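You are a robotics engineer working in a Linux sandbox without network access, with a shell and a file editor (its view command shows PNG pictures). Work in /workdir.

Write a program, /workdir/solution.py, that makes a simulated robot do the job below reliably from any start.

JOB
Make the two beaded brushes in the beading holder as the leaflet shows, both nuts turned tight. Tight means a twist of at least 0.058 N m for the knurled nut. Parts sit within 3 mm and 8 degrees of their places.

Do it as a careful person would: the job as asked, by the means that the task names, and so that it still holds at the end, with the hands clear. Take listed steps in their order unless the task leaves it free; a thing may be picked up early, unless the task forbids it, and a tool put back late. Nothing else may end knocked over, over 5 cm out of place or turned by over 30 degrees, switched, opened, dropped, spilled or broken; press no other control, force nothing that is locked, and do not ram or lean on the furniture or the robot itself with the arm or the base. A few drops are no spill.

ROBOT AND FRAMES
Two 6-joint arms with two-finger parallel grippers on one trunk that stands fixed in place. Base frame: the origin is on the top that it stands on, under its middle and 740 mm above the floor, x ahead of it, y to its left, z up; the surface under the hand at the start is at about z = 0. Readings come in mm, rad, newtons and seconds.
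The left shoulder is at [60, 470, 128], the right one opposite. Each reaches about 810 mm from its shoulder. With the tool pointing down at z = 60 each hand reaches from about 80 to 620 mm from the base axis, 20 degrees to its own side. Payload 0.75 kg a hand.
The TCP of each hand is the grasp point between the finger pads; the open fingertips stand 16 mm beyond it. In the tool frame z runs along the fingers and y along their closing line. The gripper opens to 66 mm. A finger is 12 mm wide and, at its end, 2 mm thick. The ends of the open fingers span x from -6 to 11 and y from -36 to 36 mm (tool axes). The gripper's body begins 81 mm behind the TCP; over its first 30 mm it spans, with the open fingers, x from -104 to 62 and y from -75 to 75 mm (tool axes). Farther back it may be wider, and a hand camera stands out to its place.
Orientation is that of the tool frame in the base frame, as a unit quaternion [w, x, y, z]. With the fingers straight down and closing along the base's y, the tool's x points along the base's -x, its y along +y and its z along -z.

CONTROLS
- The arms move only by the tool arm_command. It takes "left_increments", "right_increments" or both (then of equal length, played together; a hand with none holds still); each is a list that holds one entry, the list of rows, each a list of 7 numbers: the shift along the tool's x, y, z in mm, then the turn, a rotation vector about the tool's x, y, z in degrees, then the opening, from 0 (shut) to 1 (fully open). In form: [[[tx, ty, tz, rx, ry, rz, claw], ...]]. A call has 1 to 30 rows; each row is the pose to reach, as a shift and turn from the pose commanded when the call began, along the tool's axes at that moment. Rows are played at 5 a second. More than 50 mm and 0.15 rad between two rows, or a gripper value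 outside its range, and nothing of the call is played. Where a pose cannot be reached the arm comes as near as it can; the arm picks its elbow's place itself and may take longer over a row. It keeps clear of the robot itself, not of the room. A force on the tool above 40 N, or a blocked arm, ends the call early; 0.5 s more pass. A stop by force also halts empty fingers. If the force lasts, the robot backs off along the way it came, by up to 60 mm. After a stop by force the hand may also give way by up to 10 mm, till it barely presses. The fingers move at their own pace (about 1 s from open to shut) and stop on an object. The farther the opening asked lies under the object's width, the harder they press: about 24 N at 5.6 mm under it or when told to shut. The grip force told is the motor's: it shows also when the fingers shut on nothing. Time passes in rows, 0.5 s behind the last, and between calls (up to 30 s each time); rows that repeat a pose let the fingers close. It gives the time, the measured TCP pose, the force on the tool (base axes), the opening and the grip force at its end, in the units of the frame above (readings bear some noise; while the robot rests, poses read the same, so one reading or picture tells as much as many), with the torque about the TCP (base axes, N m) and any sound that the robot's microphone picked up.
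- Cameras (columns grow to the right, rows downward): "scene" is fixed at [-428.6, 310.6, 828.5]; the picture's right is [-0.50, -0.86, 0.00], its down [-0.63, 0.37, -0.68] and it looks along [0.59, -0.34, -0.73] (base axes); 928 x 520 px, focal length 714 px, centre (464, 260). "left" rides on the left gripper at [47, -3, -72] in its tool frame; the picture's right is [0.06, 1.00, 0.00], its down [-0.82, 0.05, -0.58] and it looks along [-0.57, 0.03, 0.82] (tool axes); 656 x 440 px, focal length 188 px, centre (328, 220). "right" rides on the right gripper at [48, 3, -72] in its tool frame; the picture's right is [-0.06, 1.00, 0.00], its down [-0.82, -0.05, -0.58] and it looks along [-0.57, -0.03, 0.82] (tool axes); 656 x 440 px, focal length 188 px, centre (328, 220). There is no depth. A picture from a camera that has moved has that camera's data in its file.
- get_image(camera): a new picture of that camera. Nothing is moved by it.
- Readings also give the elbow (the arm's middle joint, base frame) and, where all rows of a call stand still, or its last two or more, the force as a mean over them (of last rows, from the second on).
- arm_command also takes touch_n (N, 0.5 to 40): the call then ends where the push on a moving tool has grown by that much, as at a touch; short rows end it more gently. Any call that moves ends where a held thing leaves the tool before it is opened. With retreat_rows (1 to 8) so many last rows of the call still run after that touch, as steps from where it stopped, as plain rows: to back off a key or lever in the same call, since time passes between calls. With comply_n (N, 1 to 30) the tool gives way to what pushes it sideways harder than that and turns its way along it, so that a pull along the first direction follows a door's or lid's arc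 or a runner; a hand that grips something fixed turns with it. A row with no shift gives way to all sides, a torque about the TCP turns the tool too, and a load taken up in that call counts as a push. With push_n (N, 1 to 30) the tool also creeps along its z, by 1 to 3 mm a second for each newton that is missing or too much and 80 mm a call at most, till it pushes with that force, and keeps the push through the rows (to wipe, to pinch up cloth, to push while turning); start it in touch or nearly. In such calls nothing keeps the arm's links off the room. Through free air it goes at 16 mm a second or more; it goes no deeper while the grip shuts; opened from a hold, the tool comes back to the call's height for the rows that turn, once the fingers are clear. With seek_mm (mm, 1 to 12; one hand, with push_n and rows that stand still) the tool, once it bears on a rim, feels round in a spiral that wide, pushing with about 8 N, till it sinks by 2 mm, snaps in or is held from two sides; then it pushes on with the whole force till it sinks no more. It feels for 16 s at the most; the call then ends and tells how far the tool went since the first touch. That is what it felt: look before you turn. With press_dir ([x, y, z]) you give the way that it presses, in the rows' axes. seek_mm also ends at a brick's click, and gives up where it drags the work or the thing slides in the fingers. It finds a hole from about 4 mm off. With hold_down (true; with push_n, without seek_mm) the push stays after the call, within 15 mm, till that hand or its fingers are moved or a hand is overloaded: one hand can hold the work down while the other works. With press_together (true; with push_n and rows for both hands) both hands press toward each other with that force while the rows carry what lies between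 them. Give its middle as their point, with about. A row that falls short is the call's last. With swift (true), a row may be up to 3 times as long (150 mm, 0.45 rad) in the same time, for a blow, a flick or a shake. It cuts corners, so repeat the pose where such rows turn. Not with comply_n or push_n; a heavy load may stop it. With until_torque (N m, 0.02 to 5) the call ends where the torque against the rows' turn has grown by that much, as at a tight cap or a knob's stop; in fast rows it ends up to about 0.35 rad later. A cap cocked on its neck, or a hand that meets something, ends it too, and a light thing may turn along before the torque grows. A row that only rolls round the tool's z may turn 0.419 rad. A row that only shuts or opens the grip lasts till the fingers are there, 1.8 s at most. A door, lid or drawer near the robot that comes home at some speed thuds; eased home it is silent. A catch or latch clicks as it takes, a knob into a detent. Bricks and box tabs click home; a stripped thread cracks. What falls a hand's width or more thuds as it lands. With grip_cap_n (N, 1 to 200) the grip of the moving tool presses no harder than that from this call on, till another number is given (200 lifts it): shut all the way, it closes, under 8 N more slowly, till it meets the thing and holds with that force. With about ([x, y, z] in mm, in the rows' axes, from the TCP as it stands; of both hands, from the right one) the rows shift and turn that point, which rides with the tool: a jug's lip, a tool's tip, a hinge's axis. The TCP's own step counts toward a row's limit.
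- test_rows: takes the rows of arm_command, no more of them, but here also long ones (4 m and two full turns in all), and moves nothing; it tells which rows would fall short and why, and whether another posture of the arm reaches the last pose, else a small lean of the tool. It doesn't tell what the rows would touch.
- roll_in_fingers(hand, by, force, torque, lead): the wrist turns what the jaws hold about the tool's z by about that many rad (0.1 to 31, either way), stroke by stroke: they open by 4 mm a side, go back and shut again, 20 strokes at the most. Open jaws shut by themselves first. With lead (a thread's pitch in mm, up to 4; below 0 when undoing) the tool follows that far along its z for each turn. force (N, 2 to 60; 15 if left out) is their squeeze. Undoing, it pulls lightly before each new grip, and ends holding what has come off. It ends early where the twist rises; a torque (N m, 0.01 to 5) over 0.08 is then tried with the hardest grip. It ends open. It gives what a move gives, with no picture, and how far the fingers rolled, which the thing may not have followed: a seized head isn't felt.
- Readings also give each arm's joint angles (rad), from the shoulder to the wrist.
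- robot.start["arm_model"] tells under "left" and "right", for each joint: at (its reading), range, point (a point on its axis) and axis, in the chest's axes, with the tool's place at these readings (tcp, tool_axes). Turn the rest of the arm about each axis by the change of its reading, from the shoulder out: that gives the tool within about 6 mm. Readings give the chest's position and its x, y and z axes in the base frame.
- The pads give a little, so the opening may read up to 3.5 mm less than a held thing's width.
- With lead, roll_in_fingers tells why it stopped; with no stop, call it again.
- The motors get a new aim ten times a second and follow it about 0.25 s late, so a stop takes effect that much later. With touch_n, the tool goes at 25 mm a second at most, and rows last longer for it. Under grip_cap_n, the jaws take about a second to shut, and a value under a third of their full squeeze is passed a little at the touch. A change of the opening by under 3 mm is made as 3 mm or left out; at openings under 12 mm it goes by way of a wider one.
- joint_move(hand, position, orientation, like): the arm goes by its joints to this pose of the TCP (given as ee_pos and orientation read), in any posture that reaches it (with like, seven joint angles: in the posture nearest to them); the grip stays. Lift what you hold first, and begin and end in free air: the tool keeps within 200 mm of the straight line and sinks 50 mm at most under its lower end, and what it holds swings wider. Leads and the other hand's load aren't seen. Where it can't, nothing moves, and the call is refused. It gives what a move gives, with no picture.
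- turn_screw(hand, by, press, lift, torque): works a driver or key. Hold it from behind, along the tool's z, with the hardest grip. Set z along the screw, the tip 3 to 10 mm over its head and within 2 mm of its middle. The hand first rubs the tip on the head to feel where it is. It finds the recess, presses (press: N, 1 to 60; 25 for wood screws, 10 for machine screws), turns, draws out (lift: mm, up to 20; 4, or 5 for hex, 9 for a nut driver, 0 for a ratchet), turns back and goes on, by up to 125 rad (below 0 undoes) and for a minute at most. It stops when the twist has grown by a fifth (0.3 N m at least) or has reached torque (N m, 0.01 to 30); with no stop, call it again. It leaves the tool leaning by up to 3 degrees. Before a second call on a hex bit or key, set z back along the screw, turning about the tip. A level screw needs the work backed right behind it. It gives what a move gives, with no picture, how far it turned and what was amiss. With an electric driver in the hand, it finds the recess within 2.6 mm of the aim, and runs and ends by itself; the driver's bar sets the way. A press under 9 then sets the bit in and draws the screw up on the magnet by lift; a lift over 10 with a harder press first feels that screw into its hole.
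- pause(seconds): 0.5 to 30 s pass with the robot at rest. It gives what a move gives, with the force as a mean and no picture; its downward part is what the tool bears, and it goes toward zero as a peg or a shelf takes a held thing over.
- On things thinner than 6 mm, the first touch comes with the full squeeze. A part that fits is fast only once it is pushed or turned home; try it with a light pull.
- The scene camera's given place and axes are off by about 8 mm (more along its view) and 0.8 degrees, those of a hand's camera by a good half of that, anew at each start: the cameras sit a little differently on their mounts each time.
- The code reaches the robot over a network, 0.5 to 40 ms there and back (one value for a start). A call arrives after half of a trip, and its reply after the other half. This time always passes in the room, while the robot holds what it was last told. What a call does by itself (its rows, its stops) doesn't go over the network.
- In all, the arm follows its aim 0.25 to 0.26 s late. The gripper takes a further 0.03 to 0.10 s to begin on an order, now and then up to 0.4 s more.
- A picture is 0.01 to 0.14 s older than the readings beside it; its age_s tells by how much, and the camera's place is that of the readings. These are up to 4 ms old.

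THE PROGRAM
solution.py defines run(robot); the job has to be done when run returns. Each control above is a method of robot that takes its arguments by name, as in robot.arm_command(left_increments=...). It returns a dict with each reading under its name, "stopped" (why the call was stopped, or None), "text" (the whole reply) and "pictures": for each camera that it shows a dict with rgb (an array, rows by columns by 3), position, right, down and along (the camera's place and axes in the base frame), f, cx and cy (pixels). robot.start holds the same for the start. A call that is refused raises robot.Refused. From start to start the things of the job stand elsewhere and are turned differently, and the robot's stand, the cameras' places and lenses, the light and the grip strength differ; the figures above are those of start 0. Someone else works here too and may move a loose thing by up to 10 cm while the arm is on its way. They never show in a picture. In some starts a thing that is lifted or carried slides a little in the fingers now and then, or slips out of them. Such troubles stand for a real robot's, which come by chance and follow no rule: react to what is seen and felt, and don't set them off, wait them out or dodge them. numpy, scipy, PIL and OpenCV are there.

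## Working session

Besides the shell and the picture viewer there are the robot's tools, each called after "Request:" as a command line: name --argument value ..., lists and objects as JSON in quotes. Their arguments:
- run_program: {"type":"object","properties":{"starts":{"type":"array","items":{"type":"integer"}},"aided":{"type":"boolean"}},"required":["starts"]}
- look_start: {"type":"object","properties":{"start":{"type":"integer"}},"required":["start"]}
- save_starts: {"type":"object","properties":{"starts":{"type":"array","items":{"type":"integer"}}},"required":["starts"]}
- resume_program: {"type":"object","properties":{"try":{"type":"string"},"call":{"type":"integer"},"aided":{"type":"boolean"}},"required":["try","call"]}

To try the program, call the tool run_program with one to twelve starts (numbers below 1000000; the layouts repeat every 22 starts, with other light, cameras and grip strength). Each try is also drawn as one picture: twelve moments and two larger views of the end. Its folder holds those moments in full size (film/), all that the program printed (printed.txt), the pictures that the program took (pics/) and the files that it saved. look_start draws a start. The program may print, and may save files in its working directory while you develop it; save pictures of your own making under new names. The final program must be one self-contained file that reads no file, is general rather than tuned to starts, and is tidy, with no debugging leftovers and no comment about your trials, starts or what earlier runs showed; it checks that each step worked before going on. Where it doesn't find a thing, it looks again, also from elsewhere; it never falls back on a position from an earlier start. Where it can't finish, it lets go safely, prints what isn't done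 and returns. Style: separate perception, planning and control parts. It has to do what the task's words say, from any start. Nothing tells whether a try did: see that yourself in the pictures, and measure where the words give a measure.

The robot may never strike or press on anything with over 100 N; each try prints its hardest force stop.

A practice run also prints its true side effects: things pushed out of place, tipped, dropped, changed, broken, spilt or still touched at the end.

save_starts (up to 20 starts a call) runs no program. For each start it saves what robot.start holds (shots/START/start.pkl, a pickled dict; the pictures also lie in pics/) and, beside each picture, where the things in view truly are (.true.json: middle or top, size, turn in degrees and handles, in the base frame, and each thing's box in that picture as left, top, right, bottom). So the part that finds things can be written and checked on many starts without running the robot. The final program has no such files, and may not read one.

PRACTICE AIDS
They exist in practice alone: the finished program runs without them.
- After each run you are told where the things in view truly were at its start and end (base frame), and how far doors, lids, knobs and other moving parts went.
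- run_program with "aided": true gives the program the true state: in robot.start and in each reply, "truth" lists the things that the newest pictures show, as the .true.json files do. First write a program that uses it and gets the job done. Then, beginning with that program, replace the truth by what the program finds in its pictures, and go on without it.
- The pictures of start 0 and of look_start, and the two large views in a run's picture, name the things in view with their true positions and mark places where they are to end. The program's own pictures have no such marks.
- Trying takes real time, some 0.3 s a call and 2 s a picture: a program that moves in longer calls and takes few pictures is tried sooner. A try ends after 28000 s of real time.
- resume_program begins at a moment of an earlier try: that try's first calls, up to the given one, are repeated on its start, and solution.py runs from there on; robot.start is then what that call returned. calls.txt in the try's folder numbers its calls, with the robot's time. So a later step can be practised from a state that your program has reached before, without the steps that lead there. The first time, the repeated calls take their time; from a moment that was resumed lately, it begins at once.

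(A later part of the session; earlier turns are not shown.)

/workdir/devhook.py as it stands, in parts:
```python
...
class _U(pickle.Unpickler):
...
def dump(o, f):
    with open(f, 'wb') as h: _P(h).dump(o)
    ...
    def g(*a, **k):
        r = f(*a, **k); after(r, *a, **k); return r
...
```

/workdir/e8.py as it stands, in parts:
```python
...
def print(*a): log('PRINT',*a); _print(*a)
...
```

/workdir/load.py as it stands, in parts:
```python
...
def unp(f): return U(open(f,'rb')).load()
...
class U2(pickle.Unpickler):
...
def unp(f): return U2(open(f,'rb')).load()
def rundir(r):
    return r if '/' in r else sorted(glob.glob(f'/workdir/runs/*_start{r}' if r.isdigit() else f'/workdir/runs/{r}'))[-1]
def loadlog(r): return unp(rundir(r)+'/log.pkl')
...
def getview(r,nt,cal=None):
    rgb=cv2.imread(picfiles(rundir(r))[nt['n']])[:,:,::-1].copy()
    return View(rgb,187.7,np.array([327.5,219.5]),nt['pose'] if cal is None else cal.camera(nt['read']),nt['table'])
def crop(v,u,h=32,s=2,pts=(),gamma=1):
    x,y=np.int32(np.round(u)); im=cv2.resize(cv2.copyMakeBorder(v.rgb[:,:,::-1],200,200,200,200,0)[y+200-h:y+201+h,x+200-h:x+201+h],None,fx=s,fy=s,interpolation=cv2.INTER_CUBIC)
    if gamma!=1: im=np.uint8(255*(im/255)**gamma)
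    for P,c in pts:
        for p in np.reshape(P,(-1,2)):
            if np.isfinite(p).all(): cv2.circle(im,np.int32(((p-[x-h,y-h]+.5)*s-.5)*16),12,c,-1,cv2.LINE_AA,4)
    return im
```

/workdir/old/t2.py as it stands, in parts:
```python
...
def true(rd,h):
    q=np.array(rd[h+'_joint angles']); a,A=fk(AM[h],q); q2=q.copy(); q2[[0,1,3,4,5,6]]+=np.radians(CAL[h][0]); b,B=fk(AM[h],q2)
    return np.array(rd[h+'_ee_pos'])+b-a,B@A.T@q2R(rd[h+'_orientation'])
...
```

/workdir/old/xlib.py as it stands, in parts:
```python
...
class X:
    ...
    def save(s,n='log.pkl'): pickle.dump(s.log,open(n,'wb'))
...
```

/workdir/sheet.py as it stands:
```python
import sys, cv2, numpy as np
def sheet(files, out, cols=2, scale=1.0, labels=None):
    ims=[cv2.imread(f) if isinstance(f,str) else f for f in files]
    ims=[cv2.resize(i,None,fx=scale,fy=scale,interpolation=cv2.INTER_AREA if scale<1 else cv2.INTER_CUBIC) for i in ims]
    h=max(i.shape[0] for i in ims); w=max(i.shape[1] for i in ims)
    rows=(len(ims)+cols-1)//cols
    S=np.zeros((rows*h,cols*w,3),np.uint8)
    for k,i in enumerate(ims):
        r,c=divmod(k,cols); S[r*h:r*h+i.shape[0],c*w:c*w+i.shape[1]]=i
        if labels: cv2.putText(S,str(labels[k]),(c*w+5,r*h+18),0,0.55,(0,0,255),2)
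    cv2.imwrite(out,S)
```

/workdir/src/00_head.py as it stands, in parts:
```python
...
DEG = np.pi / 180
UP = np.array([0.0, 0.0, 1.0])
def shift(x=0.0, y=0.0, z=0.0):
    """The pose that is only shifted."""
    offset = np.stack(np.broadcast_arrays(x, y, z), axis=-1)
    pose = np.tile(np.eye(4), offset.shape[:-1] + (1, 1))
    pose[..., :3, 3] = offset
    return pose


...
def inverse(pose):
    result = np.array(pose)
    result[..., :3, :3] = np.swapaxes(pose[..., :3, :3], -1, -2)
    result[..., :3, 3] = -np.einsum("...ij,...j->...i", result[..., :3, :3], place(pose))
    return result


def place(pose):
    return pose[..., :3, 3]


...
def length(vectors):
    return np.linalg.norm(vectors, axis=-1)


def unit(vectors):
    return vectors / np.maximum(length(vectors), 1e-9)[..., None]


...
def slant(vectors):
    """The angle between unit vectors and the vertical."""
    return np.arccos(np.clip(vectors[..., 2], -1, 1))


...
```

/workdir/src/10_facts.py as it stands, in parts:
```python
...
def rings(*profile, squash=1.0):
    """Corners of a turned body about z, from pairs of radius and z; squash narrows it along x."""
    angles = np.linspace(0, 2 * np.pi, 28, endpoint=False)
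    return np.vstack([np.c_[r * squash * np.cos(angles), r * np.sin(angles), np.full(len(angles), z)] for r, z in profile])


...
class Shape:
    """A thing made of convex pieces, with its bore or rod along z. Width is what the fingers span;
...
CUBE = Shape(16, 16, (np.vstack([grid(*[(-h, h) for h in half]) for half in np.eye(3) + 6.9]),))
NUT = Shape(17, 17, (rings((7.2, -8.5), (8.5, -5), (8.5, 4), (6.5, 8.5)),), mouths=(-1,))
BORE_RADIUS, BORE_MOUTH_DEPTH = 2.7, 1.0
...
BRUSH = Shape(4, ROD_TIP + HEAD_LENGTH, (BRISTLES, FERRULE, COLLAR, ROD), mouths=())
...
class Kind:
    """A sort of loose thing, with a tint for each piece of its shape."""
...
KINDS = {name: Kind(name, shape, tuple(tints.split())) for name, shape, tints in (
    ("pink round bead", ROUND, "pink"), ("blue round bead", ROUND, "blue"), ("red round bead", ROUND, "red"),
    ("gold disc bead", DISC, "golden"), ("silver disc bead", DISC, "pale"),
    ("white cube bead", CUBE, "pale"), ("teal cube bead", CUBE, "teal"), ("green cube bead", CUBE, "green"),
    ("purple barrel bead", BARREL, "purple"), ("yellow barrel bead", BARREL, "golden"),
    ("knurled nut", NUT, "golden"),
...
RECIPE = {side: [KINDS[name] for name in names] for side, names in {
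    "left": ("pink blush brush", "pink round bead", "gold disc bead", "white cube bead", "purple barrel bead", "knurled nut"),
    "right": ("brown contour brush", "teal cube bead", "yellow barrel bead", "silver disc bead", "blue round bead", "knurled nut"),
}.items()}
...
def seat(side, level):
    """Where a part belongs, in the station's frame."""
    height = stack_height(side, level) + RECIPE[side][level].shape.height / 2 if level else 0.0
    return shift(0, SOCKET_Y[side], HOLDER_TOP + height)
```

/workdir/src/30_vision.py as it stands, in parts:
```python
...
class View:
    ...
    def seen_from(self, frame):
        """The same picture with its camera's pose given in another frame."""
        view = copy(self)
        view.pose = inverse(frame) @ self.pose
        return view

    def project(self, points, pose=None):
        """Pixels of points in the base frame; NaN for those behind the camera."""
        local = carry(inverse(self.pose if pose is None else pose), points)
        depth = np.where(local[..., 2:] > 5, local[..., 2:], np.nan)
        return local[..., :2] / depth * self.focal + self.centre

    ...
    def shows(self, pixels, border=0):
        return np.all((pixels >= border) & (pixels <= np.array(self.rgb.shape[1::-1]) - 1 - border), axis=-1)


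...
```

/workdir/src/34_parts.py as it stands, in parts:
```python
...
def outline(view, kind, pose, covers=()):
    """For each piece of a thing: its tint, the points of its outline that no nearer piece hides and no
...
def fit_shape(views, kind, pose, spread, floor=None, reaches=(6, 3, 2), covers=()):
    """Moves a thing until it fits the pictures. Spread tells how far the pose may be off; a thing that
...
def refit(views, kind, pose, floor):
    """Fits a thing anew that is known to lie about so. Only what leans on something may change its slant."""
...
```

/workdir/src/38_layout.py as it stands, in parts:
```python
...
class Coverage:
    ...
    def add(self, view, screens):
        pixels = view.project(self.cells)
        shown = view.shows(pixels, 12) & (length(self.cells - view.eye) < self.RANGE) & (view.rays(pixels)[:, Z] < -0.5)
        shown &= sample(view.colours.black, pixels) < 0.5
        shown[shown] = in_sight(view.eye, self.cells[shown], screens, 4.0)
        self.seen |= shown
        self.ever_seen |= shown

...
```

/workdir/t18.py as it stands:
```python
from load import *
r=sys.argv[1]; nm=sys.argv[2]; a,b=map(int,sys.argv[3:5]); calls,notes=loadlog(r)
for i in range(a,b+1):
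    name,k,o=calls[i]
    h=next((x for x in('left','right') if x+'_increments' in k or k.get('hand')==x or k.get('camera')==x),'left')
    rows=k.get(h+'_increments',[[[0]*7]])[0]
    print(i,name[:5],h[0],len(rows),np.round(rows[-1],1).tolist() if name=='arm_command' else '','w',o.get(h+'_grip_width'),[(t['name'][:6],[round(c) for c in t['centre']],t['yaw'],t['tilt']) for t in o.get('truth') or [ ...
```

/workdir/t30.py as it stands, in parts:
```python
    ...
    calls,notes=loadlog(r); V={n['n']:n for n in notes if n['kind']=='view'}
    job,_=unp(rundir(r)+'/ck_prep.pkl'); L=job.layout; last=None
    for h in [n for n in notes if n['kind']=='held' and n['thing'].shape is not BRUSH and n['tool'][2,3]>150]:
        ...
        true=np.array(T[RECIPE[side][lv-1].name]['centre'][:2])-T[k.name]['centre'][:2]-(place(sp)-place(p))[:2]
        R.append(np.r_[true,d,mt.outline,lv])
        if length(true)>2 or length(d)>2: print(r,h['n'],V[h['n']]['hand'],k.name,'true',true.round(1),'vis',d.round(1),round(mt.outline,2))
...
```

```bash
cd /workdir; python - <<'EOF'
s=open('t30.py').read()
s=s[:s.index("        R.append")]+'''        hv=v.seen_from(h['tool']); g=h['guess']; out=[]
        for spread in ((3,.4,3,.01,.1,.01),(3,.4,.6,.01,.03,.01),(3,1.5,.6,.01,.03,.01)):
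            hm=fit_shape([hv],k,g,spread,None,(8,5,3,2)); out.append(place(hm.pose)-place(g))
        Rt=h['tool'][:3,:3]; tt=Rt.T@np.r_[true,0]; dd=Rt.T@np.r_[d,0]
        R.append(np.r_[tt[:2],dd[:2],mt.outline,hm.outline,out[0][:2],out[1][:2],out[2][:2],list(KINDS).index(k.name)])
        if length(true)>2: print(r,h['n'],V[h['n']]['hand'],k.name,'true',tt[:2].round(1),'vis',dd[:2].round(1),'-held',*[-o[:2].round(1) for o in out],round(hm.outline,2))
R=np.array(R); np.save('/tmp/R.npy',R); g=(R[:,4]>.4)&(R[:,5]>.4); R=R[g]
for ax in (0,1):
  print('axis',ax,'blind',R[:,ax].std().round(2),R[:,ax].mean().round(2))
  for c in (6,8,10):
    A=np.c_[R[:,2+ax],-R[:,c+ax],np.ones(len(R))]; w=np.linalg.lstsq(A,R[:,ax],rcond=None)[0]; w2=np.linalg.lstsq(A[:,1:],R[:,ax],rcond=None)[0]
    print(' ',c,w,(R[:,ax]-A@w).std().round(2),'held only',w2,(R[:,ax]-A[:,1:]@w2).std().round(2))
for i in np.unique(R[:,-1]): g=R[:,-1]==i; print(list(KINDS)[int(i)],g.sum(),'blind',R[g,0].std().round(2),R[g,0].mean().round(2),'held',(R[g,0]+R[g,8]).std().round(2),(R[g,0]+R[g,8]).mean().round(2))
'''
open('t30.py','w').write(s)
EOF
python t30.py 020_start{3,4,6,8} 021_start{0,1,2,5,7,9,10,11} | cut -c1-170
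```

```text
020_start4 114 left pink round bead true [-0.9  2.2] vis [-0.1  1. ] -held [-1.5 -0. ] [-1.5 -0. ] [-1.5 -0. ] 0.8
021_start0 142 left pink round bead true [2.2 1.1] vis [-0.5  0.9] -held [ 1.9 -0.1] [ 2.  -0.1] [ 2.  -0.1] 0.62
021_start0 151 left pink round bead true [2.2 1.4] vis [0.1 1. ] -held [ 2. -0.] [ 2.2 -0.1] [ 2.3 -0.1] 0.65
021_start0 160 left pink round bead true [1.9 0.9] vis [-0.3  0.9] -held [ 1.9 -0. ] [ 2.2 -0.1] [ 2.2 -0.1] 0.6
021_start0 169 left pink round bead true [2.8 1. ] vis [-0.  1.] -held [ 2. -0.] [ 2.3 -0.1] [ 2.3 -0.1] 0.64
021_start0 251 right yellow barrel bead true [-3.  -1.2] vis [-0.6 -1.7] -held [ 0.3 -0. ] [-1.2 -0.2] [-1.3 -0.2] 0.56
021_start0 391 right knurled nut true [2.1 0.5] vis [0.1 0.6] -held [-0.5 -0.4] [ 0.  -0.3] [ 0.  -0.4] 0.76
021_start0 395 right knurled nut true [ 4. -1.] vis [0.7 0. ] -held [-0.5 -0.4] [ 2.  -0.2] [ 2.1 -0.3] 0.54
021_start1 243 left silver disc bead true [-0.9 -1.9] vis [ 0.1 -1. ] -held [-0.7 -0. ] [-0.5 -0. ] [-0.5 -0.1] 0.76
021_start2 265 left purple barrel bead true [-1.8 -1. ] vis [-0.3 -0.6] -held [-0.9 -0.4] [-0.7 -0.3] [-0.7 -0.4] 0.58
021_start2 430 right knurled nut true [ 2.6 -1. ] vis [ 0.6 -0.1] -held [ 1.3 -0.3] [ 1.6 -0.2] [ 1.6 -0.2] 0.64
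021_start10 137 left pink round bead true [-2.2  0.3] vis [-1.   0.2] -held [-1.1 -0.2] [-1.  -0.2] [-1.  -0.2] 0.82
021_start10 364 left blue round bead true [-2.2 -0.1] vis [0. 0.] -held [-0.5 -0.2] [-0.5 -0.2] [-0.5 -0.2] 0.78
021_start11 131 left pink round bead true [-3.1  1. ] vis [-0.1  0.8] -held [-2.6  0.1] [-2.4  0.1] [-2.5  0.1] 0.8
021_start11 137 left pink round bead true [-3.2  1.4] vis [-1.   0.7] -held [-2.7  0.1] [-2.6  0.1] [-2.6  0.1] 0.81
021_start11 182 left gold disc bead true [0.3 2. ] vis [-0.   1.5] -held [-0.4 -0. ] [-0.1 -0.1] [-0.1 -0.1] 0.82
021_start11 337 right knurled nut true [ 3.  -0.2] vis [0.3 0.4] -held [ 2.4 -0.4] [ 3.2 -0.3] [ 3.2 -0.4] 0.76
021_start11 341 right knurled nut true [3.7 0.4] vis [0.8 0.5] -held [ 2.6 -0.5] [ 2.9 -0.5] [ 2.9 -0.5] 0.74
021_start11 349 right knurled nut true [3.4 0.3] vis [0.4 0.2] -held [ 2.2 -0.4] [ 3.4 -0.3] [ 3.4 -0.4] 0.69
axis 0 blind 1.27 0.14
  6 [0.22 0.36 0.08] 1.15 held only [0.39 0.1 ] 1.17
  8 [ 0.17  0.81 -0.04] 0.93 held only [ 0.83 -0.03] 0.94
  10 [ 0.17  0.82 -0.03] 0.92 held only [ 0.84 -0.03] 0.94
axis 1 blind 0.8 0.14
  6 [0.8  0.98 0.18] 0.55 held only [1.27 0.28] 0.77
  8 [0.8  0.9  0.17] 0.55 held only [1.16 0.26] 0.78
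  10 [0.8  0.79 0.17] 0.55 held only [1.1  0.26] 0.77
pink round bead 17 blind 1.73 -0.17 held 0.6 -0.26
blue round bead 8 blind 0.62 -0.58 held 0.29 -0.63
gold disc bead 10 blind 0.82 -0.0 held 0.56 -0.07
silver disc bead 8 blind 0.71 -0.12 held 0.36 -0.4
white cube bead 12 blind 0.68 -0.04 held 0.86 -0.29
teal cube bead 12 blind 0.71 -0.33 held 0.73 -1.13
purple barrel bead 9 blind 0.85 0.08 held 0.69 -0.07
yellow barrel bead 10 blind 1.14 -0.43 held 0.96 -0.11
knurled nut 25 blind 1.22 1.3 held 0.8 0.99
```

```bash
cd /workdir; cat > t31.py <<'EOF'
from load import *
ims=[]
for r in sys.argv[1:]:
    calls,notes=loadlog(r); V={n['n']:n for n in notes if n['kind']=='view'}
    job,_=unp(rundir(r)+'/ck_prep.pkl'); L=job.layout; k=KINDS['knurled nut']; c=[]
    for n,nt in V.items():
        for t in calls[n][2].get('truth') or []:
            if t['name']==k.name:
                d=place(nt['pose'])-t['centre']; sl=slant(unit(d))/DEG
                if length(d)<125 and (sl>40 or t['tilt']>30): c.append((length(d)-sl,n,np.array(t['centre']),sl,t['tilt']))
    for _,n,p,sl,tl in sorted(c,key=lambda x:x[0])[:2]:
        v=getview(r,V[n]); 
        if not v.shows(v.project([p])[0],25): continue
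        mt=fit_shape([v],k,shift(*p),(4,4,1,.003,.003,.003),reaches=(8,5,3,2)); u=v.project([place(mt.pose)])[0]
        im=crop(v,u,28,4,[(np.vstack([o[2] for o in outline(v,k,mt.pose)])[::2],(0,0,255))]); cv2.putText(im,f'{r[-3:]} sl{sl:.0f} t{tl}',(4,14),0,.5,(255,255,255),1); ims.append(im)
print(len(ims)); sheet(ims[:12],'v/a.png',6)
EOF
python t31.py 020_start{3,4,6,8} 021_start{0,1,2,5,7,9,10,11}; python - <<'EOF'
import json,glob
for f in glob.glob('/workdir/shots/0/pics/*.true.json')[:3]:
    for t in json.load(open(f))['things']:
        if 'nut' in t['name']: print(t)
EOF
```

```text
5
{'name': 'knurled nut', 'centre': [318.0, -396.0, 9.0], 'size': [18.0, 18.0, 17.0], 'yaw': 157.0, 'tilt': 0, 'foot_top_z': [0.0, 17.0], 'box': [583, 171, 594, 183]}
{'name': 'knurled nut', 'centre': [233.0, -132.0, 9.0], 'size': [18.0, 18.0, 17.0], 'yaw': 160.0, 'tilt': 0, 'foot_top_z': [0.0, 17.0]}
{'name': 'knurled nut', 'centre': [318.0, -396.0, 9.0], 'size': [18.0, 18.0, 17.0], 'yaw': 157.0, 'tilt': 0, 'foot_top_z': [0.0, 17.0], 'box': [134, 119, 155, 134]}
{'name': 'knurled nut', 'centre': [233.0, -132.0, 9.0], 'size': [18.0, 18.0, 17.0], 'yaw': 160.0, 'tilt': 0, 'foot_top_z': [0.0, 17.0], 'box': [314, 15, 331, 40]}
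{'name': 'knurled nut', 'centre': [318.0, -396.0, 9.0], 'size': [18.0, 18.0, 17.0], 'yaw': 157.0, 'tilt': 0, 'foot_top_z': [0.0, 17.0]}
{'name': 'knurled nut', 'centre': [233.0, -132.0, 9.0], 'size': [18.0, 18.0, 17.0], 'yaw': 160.0, 'tilt': 0, 'foot_top_z': [0.0, 17.0], 'box': [79, 8, 109, 33]}
```

View /workdir/v/a.png

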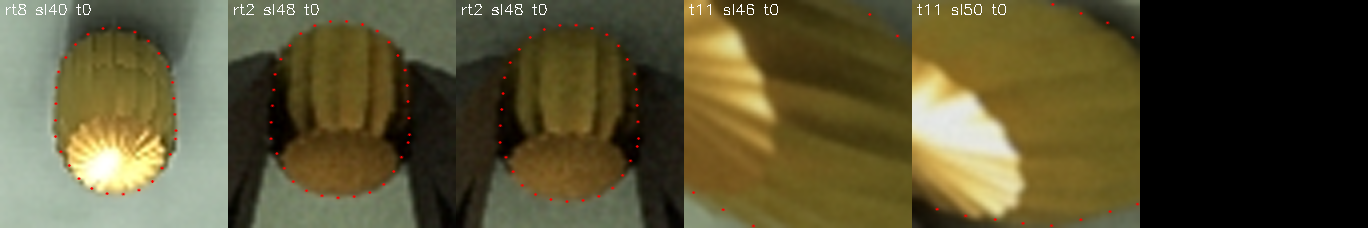

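```bash
cd /workdir; cat > t32.py <<'EOF'
from load import *
from collections import defaultdict
S=defaultdict(list); D=[]
for r in sys.argv[1:]:
    calls,notes=loadlog(r); V={n['n']:n for n in notes if n['kind']=='view'}
    job,_=unp(rundir(r)+'/ck_prep.pkl'); L=job.layout
    for h in [n for n in notes if n['kind']=='again' and n['match'] and n['thing'].shape is not BRUSH and abs(n['pose'][2,2])>.99]:
        k=h['thing']; p=h['match'].pose
        ns=[n for n in V if h['n']-14<n<=h['n'] and V[n]['hand']==V[h['n']]['hand'] and length(place(V[n]['pose'])-place(p))<200 and V[n]['width']>30]
        vs=[getview(r,V[n]) for n in ns]; vs=[v for v in vs if v.shows(v.project([place(p)])[0],20)]
        T=[t for t in calls[h['n']][2]['truth'] if t['name']==k.name and length(t['centre']-place(p))<12]
        if k.shape is NUT: D.append((vs,p,h['floor']))
        if len(vs)<2: continue
        l=np.array([unit(v.eye-place(p)) for v in vs])[:,:2]
        if length(l[:,None]-l).max()<.5: continue
        mt=fit_shape(vs,k,p,(5,5,5,.003,.003,.003+.2*(k.shape is CUBE)))
        if mt.outline>.5: S[k.name].append(place(mt.pose)[2]-k.shape.height/2-h['floor'])
for k,v in S.items(): print(k,len(v),np.median(v).round(2),np.round(v,1))
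pickle.dump(D,open('/tmp/nutviews.pkl','wb'))
EOF
python t32.py 020_start{3,4,6,8} 021_start{0,1,2,5,7,9,10,11}
```

```text
gold disc bead 1 0.32 [0.3]
knurled nut 11 -1.41 [-1.6 -1.1 -1.9 -0.8 -1.4 -1.7 -0.8 -1.  -1.4 -1.7 -1.4]
pink round bead 5 0.4 [0.2 0.4 0.9 2.5 0.4]
white cube bead 2 0.32 [0.3 0.3]
yellow barrel bead 2 2.65 [2.8 2.5]
silver disc bead 1 -0.23 [-0.2]
blue round bead 1 -0.97 [-1.]
```

```bash
cd /workdir; cat > t33.py <<'EOF'
from load import *
D=[d for d in U2(open('/tmp/nutviews.pkl','rb')).load() if len(d[0])>1]
def score(prof):
    k=Kind('n',Shape(17,17,(rings(*prof),),mouths=(-1,)),('golden',)); o=[];z=[]
    for vs,p,fl in D:
        o.append(fit_shape(vs,k,p,(5,5,1,.003,.003,.003),fl+.2).outline)
        l=np.array([unit(v.eye-place(p)) for v in vs])[:,:2]
        if length(l[:,None]-l).max()>.5: z.append(place(fit_shape(vs,k,p,(5,5,5,.003,.003,.003)).pose)[2]-8.5-fl)
    print(prof,np.mean(o).round(3),np.median(z).round(2),flush=True)
print(len(D))
score([(7.2,-8.5),(8.5,-5),(8.5,4),(6.5,8.5)])
for rb,zl in((8.5,-8),(7.9,-7.5),(8.8,-8)):
  for zs,rt,zt in((4,6.5,6.8),(2.5,6.5,6.8),(4,3,8.5),(4,6,6),(5,7,6)):
    score([(rb,-8.5),(max(8.5,rb),zl),(max(8.5,rb),zs),(rt,zt),(1,8.5)])
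EOF
timeout 500 python t33.py
```

```text
11
[(7.2, -8.5), (8.5, -5), (8.5, 4), (6.5, 8.5)] 0.696 -1.41
[(8.5, -8.5), (8.5, -8), (8.5, 4), (6.5, 6.8), (1, 8.5)] 0.759 0.02
[(8.5, -8.5), (8.5, -8), (8.5, 2.5), (6.5, 6.8), (1, 8.5)] 0.781 0.66
[(8.5, -8.5), (8.5, -8), (8.5, 4), (3, 8.5), (1, 8.5)] 0.753 0.27
[(8.5, -8.5), (8.5, -8), (8.5, 4), (6, 6), (1, 8.5)] 0.753 0.27
[(8.5, -8.5), (8.5, -8), (8.5, 5), (7, 6), (1, 8.5)] 0.673 -0.55
[(7.9, -8.5), (8.5, -7.5), (8.5, 4), (6.5, 6.8), (1, 8.5)] 0.782 -0.29
[(7.9, -8.5), (8.5, -7.5), (8.5, 2.5), (6.5, 6.8), (1, 8.5)] 0.769 0.14
[(7.9, -8.5), (8.5, -7.5), (8.5, 4), (3, 8.5), (1, 8.5)] 0.76 -0.23
[(7.9, -8.5), (8.5, -7.5), (8.5, 4), (6, 6), (1, 8.5)] 0.761 -0.23
[(7.9, -8.5), (8.5, -7.5), (8.5, 5), (7, 6), (1, 8.5)] 0.724 -0.74
[(8.8, -8.5), (8.8, -8), (8.8, 4), (6.5, 6.8), (1, 8.5)] 0.623 -0.17
[(8.8, -8.5), (8.8, -8), (8.8, 2.5), (6.5, 6.8), (1, 8.5)] 0.715 0.59
[(8.8, -8.5), (8.8, -8), (8.8, 4), (3, 8.5), (1, 8.5)] 0.621 0.07
[(8.8, -8.5), (8.8, -8), (8.8, 4), (6, 6), (1, 8.5)] 0.621 0.07
[(8.8, -8.5), (8.8, -8), (8.8, 5), (7, 6), (1, 8.5)] 0.528 -1.02
```

```bash
cd /workdir; sed -i 's/NUT = Shape(17, 17, (rings((7.2, -8.5), (8.5, -5), (8.5, 4), (6.5, 8.5)),), mouths=(-1,))/NUT = Shape(17, 17, (rings((8.2, -8.5), (8.5, -7.5), (8.5, 3), (6.5, 6.8), (1.5, 8.5)),), mouths=(-1,))/' src/10_facts.py; cat > t34.py <<'EOF'
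from load import *
R=[]
for r in sys.argv[1:]:
    calls,notes=loadlog(r); V={n['n']:n for n in notes if n['kind']=='view'}
    job,_=unp(rundir(r)+'/ck_prep.pkl'); L=job.layout; done=set()
    for h in [n for n in notes if n['kind']=='held' and n['thing'].shape is not BRUSH and n['tool'][2,3]>150]:
        k=h['thing']; g=h['guess']; p=h['tool']@g
        side=min(RECIPE,key=lambda s:length((place(L.seat(s,0))-place(p))[:2]))
        if length((place(L.seat(side,0))-place(p))[:2])>8: continue
        a=[n for n in notes if n['kind']=='again' and n['n']<h['n']][-1]
        if a['n'] in done: continue
        done.add(a['n']); nt=V[min(n for n in V if n>a['n'])]; v=getview(r,nt); lv=RECIPE[side].index(k); sp=L.seat(side,lv-1)
        T={t['name']:t for t in calls[h['n']][2]['truth'] if length((np.array(t['centre'])-place(p))[:2])<12 and (t['name']!=k.name or t['centre'][2]>150)}
        if k.name not in T or RECIPE[side][lv-1].name not in T: continue
        true=np.array(T[RECIPE[side][lv-1].name]['centre'][:2])-T[k.name]['centre'][:2]-(place(sp)-place(p))[:2]
        fw=unit(np.cross(h['tool'][:3,1],UP)); fw*=np.sign(fw@h['tool'][:3,0]); t=true@fw[:2]
        def off(pose,tool): return -(place(h['tool']@inverse(tool)@pose)-place(p))@fw
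        pre=refit([getview(r,V[a['n']])],k,a['match'].pose,a['floor']); dpre=off(pre.pose,nt['tool'])-off(a['match'].pose,nt['tool'])
        m1=refit([v],k,nt['tool']@g,a['floor']); m2=fit_shape([v],k,nt['tool']@g,(3,3,.3,.003,.003,.003),None,(8,5,3,2))
        m3=fit_shape([getview(r,V[h['n']])],k,p,(3,3,.3,.003,.003,.003),None,(8,5,3,2))
        R.append([t,dpre,off(m1.pose,nt['tool']),off(m2.pose,nt['tool']),off(m3.pose,h['tool']),m1.outline,m3.outline,list(KINDS).index(k.name)])
R=np.array(R); print(len(R),(R[:,5]>.45).mean(),(R[:,6]>.45).mean()); R=R[(R[:,5]>.45)&(R[:,6]>.45)]
def rms(x): return np.sqrt((x**2).mean()).round(2)
def row(n,R): print(f'{n[:14]:15}',len(R),'blind',rms(R[:,0]),*[f'{nm} {rms(R[:,0]-R[:,c])} ({(R[:,0]-R[:,c]).mean():.1f})' for c,nm in((1,'pre'),(2,'grip'),(3,'grip2'),(4,'hover'))],'mix',rms(R[:,0]-.3*R[:,1]-.7*R[:,3]),rms(R[:,0]-.3*R[:,1]-.7*R[:,4]))
row('all',R)
for i in np.unique(R[:,-1]): row(list(KINDS)[int(i)],R[R[:,-1]==i])
EOF
python t34.py 020_start{3,4,6,8} 021_start{0,1,2,5,7,9,10,11}
```

```text
109 0.8990825688073395 0.9174311926605505
all             89 blind 1.06 pre 1.0 (-0.2) grip 0.79 (-0.3) grip2 0.91 (-0.4) hover 0.79 (-0.3) mix 0.84 0.78
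pink round bea  11 blind 1.47 pre 1.47 (-0.6) grip 0.85 (-0.5) grip2 0.95 (-0.3) hover 0.81 (-0.3) mix 1.0 0.91
blue round bea  11 blind 1.18 pre 1.18 (-0.9) grip 0.81 (-0.5) grip2 0.88 (-0.6) hover 0.9 (-0.6) mix 0.95 0.96
gold disc bead  11 blind 0.78 pre 0.78 (-0.0) grip 0.69 (-0.2) grip2 0.68 (-0.4) hover 0.62 (-0.2) mix 0.65 0.63
silver disc be  5 blind 0.43 pre 0.43 (-0.0) grip 0.53 (-0.2) grip2 0.55 (-0.3) hover 0.63 (-0.5) mix 0.49 0.48
white cube bea  9 blind 0.8 pre 0.79 (0.0) grip 0.71 (-0.2) grip2 0.82 (-0.4) hover 0.86 (-0.2) mix 0.77 0.8
teal cube bead  6 blind 0.96 pre 0.96 (-0.6) grip 0.94 (-0.6) grip2 0.97 (-0.7) hover 0.88 (-0.6) mix 0.96 0.89
purple barrel   10 blind 0.98 pre 0.98 (-0.1) grip 0.55 (0.0) grip2 0.76 (-0.2) hover 0.6 (-0.1) mix 0.74 0.66
yellow barrel   6 blind 0.98 pre 0.97 (-0.2) grip 0.84 (0.2) grip2 0.82 (0.1) hover 0.9 (0.3) mix 0.84 0.87
knurled nut     20 blind 1.17 pre 0.86 (0.3) grip 0.9 (-0.5) grip2 1.15 (-0.6) hover 0.83 (-0.2) mix 0.88 0.71
```

```bash
cd /workdir; awk -F'[][ ]' '$2>=150 && $2<=215' runs/021_start10/log.txt | cut -c1-190 | head -30; python t18.py 021_start10 "teal,brown" 158 168 | cut -c1-200
```

```text
[155 229s] grip 0.0 14.8
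[158 231s] held [-1.4  0.1  3.6 -0.3  5.9  0. ] o 0.73 b 0.59 w 14.8 blind:  true-est [-5.1  0.1 -0. ] yaw 168/78 tilt 0/0
[160 235s] held [-2.   0.1  2.9  0.1 -7.1 -0. ] o 0.68 b -1.00 w 14.8 blind:  true-est [-4.9  0.1 -0.3] yaw -180/90 tilt 0/0
[166 241s]   glide 152.2 miss [-1.6  1.1 -4.3]
[167 242s]   glide 168.2 miss [-0.5 -0.4  1.9]
[168 242s] held [-2.1  0.1  3.   0.  -7.1  0. ] o 0.70 b -1.00 w 14.8 blind:  true-est [-4.3 -0.2 -0.7] yaw 180/90 tilt 0/0
[171 245s]   glide 152.2 miss [-0.3  1.7 -5.9]
[172 247s]   glide 168.2 miss [-0.1 -0.5  1.2]
[173 247s] held [-2.1  0.1  3.1  0.1 -7.  -0. ] o 0.68 b -1.00 w 14.8 blind:  true-est [-4.9  0.2 -0.4] yaw 180/90 tilt 0/0
[180 254s]   glide 152.2 miss [-0.4  0.9 -9.2]
[181 255s]   glide 168.2 miss [-0.5 -0.7  1.8]
[182 255s] held [-2.   0.2  3.   0.1 -7.  -0. ] o 0.71 b -0.15 w 14.8 blind:  true-est [-4.2 -0.   0.2] yaw 180/90 tilt 0/0
[189 261s]   glide 152.2 miss [ 0.3  0.7 -9. ]
[190 262s]   glide 168.2 miss [ 1.3  0.5 -0.2]
[191 262s] held [-1.8  0.1  2.6  0.1 -7.4 -0. ] o 0.66 b -1.00 w 14.8 blind:  true-est [-5.   0.7 -0.8] yaw 180/90 tilt 1/0
[198 269s]   glide 152.2 miss [-0.7  0.3 -1.9]
[199 272s]   glide 90.1 miss [ 1.3 -0.1 -0.8]
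[202 275s] mounted teal cube bead [171.1 -93.2  79.9] o 0.68 b 0.52  true-est [-5.1  0.2  0.1] yaw -179/2 tilt 0/0 share 0.89  true-est [-3.8  0.1  0. ] yaw -179/-0 tilt 0/0
[202 275s] CHECKPOINT left2 call 202
[205 283s] inspect yellow barrel bead [ 207. -183.   10.] -> yellow barrel bead [ 206.1 -183.2   10. ] q 1.02  true-est [-4.1  1.2 -0. ] yaw -80/-0 tilt 0/0
[209 292s] inspect knurled nut [  -8. -321.    8.] -> knurled nut [ -10.6 -320.2    8.1] q 0.92  true-est [-2.4 -0.8  0.9] yaw -126/0 tilt 0/0
[214 303s] inspect knurled nut [ 284. -186.    9.] -> knurled nut [ 286.6 -185.7    8.2] q 1.02  true-est [-4.6  1.7  0.8] yaw 154/0 tilt 0/0
158 get_i l 1  w None [('brown ', [166, -93, 76], -89.0, 0), ('teal c', [282, 169, 50], 168.0, 0)]
159 arm_c l 16 [296.7, 55.2, -56.4, 2.5, -0.6, -13.3, 0.0] w 14.8 [('brown ', [166, -93, 76], -89.0, 0), ('teal c', [164, -92, 172], -180.0, 0)]
160 get_i l 1  w None [('brown ', [166, -93, 76], -89.0, 0), ('teal c', [164, -92, 172], -180.0, 0)]
161 arm_c l 4 [-3.7, -2.6, 6.6, 0.0, 0.8, 0.4, 0.0] w 14.8 [('brown ', [166, -93, 76], -89.0, 0), ('teal c', [166, -93, 155], 180.0, 0)]
162 arm_c l 1 [2.8, 1.5, -6.6, 0.0, 0.6, -0.4, 0.0] w 14.8 [('brown ', [166, -93, 76], -89.0, 0), ('teal c', [166, -92, 156], -180.0, 0)]
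163 arm_c l 1 [1.8, -0.1, -1.1, 0.0, 0.5, 0.6, 0.0] w 14.8 [('brown ', [166, -93, 76], -89.0, 0), ('teal c', [166, -94, 159], 180.0, 0)]
164 arm_c l 1 [-5.1, 1.2, 6.9, -0.3, -1.3, -0.2, 0.0] w 14.8 [('brown ', [166, -93, 76], -89.0, 0), ('teal c', [165, -92, 155], 180.0, 0)]
165 arm_c l 1 [4.0, -2.0, -5.9, 0.6, 1.0, 0.0, 0.0] w 14.8 [('brown ', [166, -93, 76], -89.0, 0), ('teal c', [165, -93, 158], 180.0, 0)]
166 arm_c l 7 [-2.8, 1.0, 4.7, 0.1, 1.0, 0.3, 0.0] w 14.8 [('brown ', [166, -93, 76], -89.0, 1), ('teal c', [166, -94, 146], 180.0, 1)]
167 arm_c l 4 [-0.4, 0.4, 9.3, -0.7, -2.8, -0.3, 0.0] w 14.8 [('brown ', [166, -93, 76], -89.0, 0), ('teal c', [166, -93, 156], 180.0, 0)]
168 get_i l 1  w None [('brown ', [166, -93, 76], -89.0, 0), ('teal c', [166, -93, 156], 180.0, 0)]
```

```bash
cd /workdir; cat > t35.py <<'EOF'
from load import *
R=[]
for r in sys.argv[1:]:
    calls,notes=loadlog(r); k=None; armed=False
    for n in notes:
        if n['kind']=='held': k=n['thing']; armed=n['tool'][2,3]>140; tool=n['tool']
        if n['kind']=='follow' and armed and not n['learn'] and n['rows']>4:
            armed=False; o=calls[n['n']][2]; h=n['hand']; T=[t for t in o['truth'] if t['name']==k.name]
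            t=min(T,key=lambda t:length(np.array(t['centre'])-o[h+'_ee_pos']))
            d=143.6-(t['centre'][2]-k.shape.height/2) if k.shape is not BRUSH else 67.6-(t['centre'][2]-67.5)
            R.append(('brush' if k.shape is BRUSH else 'nut' if k.shape is NUT else 'bead',round(d,1),round(n['miss'][2],1),o[h+'_wrist_force'][2],t['tilt'],k.name[:6],r[-3:],n['n']))
for c in ('bead','nut','brush'):
    A=sorted(x for x in R if x[0]==c); print(c,len(A))
    for x in A[:22 if c!='brush' else 3]: print('  ',*x[1:],end=' |')
    B=np.array([x[1:4] for x in A[22 if c=='bead' else 6 if c=='nut' else 0:]]); print('\n rest',np.percentile(B,[0,10,50,90,100],axis=0).T)
EOF
python t35.py 020_start{3,4,6,8} 021_start{0,1,2,5,7,9,10,11}
```

```text
bead 99
   0.6 -9.2 5.5 1 teal c t10 180 |   0.6 -9.0 5.5 1 teal c t10 189 |   0.6 -8.5 19.1 1 pink r t11 135 |   0.6 -8.2 5.6 7 pink r rt0 167 |   0.6 -7.4 5.9 7 pink r rt0 158 |   0.6 -7.1 16.3 7 pink r rt0 149 |   0.6 -6.8 15.9 11 pink r rt7 121 |   0.6 -6.4 12.0 8 pink r rt7 126 |   3.6 -5.9 3.0 0 teal c t10 171 |   3.6 -3.2 1.6 8 pink r rt7 133 |   5.6 -4.3 3.0 1 teal c t10 166 |   5.6 -4.0 3.4 1 white  t10 294 |   5.6 -2.2 2.6 0 blue r rt4 282 |   5.6 -2.1 2.1 0 silver t11 252 |   5.6 -0.3 1.3 1 yellow rt1 201 |   6.6 -2.6 2.1 0 blue r rt7 309 |   6.6 -2.5 3.2 0 blue r rt9 270 |   6.6 -2.4 3.8 0 gold d t10 250 |   6.6 -2.2 3.2 0 purple rt0 326 |   6.6 -1.8 3.3 1 pink r rt9 118 |   6.6 -1.7 3.2 0 gold d rt8 188 |   6.6 -1.6 1.9 0 teal c rt6 146 |
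 rest [[ 6.6   7.2   8.6  10.6  13.6 ]
 [-2.5  -1.2   0.1   1.38  4.5 ]
 [-1.5   1.6   3.1   3.84  7.  ]]
nut 25
   1.1 -5.1 16.4 0 knurle t11 339 |   1.1 -4.8 15.5 1 knurle t11 347 |   1.1 -4.6 16.7 11 knurle rt0 393 |   2.1 -2.7 16.0 17 knurle rt0 401 |   3.1 -4.1 14.5 1 knurle rt8 332 |   3.1 -3.2 9.7 1 knurle rt1 438 |   4.1 -3.8 13.2 0 knurle rt8 341 |   4.1 -3.6 15.7 0 knurle rt4 311 |   4.1 -3.5 13.9 0 knurle rt6 410 |   4.1 -3.2 14.1 0 knurle rt8 429 |   4.1 -3.1 10.1 0 knurle rt3 464 |   4.1 -3.1 13.5 1 knurle rt7 427 |   4.1 -3.1 15.9 1 knurle t11 479 |   4.1 -3.0 12.7 0 knurle rt9 393 |   4.1 -2.9 12.0 0 knurle rt7 338 |   4.1 -2.9 13.4 0 knurle t10 392 |   4.1 -2.8 15.6 1 knurle rt3 558 |   4.1 -2.5 12.0 0 knurle rt6 319 |   4.1 -2.4 11.5 0 knurle rt4 402 |   4.1 -2.3 8.8 0 knurle rt2 433 |   4.1 -2.3 14.1 0 knurle rt2 348 |   4.1 -2.2 8.2 0 knurle t10 487 |
 rest [[ 4.1   4.1   4.1   4.1   4.1 ]
 [-3.8  -3.52 -2.9  -1.92 -1.5 ]
 [ 8.2   8.68 12.7  15.62 15.9 ]]
brush 23
   20.1 -2.3 3.1 1 pink b rt1 67 |   20.1 -0.7 3.3 0 brown  rt4 92 |   21.1 -0.6 2.8 1 brown  rt1 98 |
 rest [[20.1  21.1  22.1  23.1  24.1 ]
 [-2.3  -0.86  0.2   2.06  2.8 ]
 [ 1.    1.82  2.5   3.3   3.6 ]]
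```

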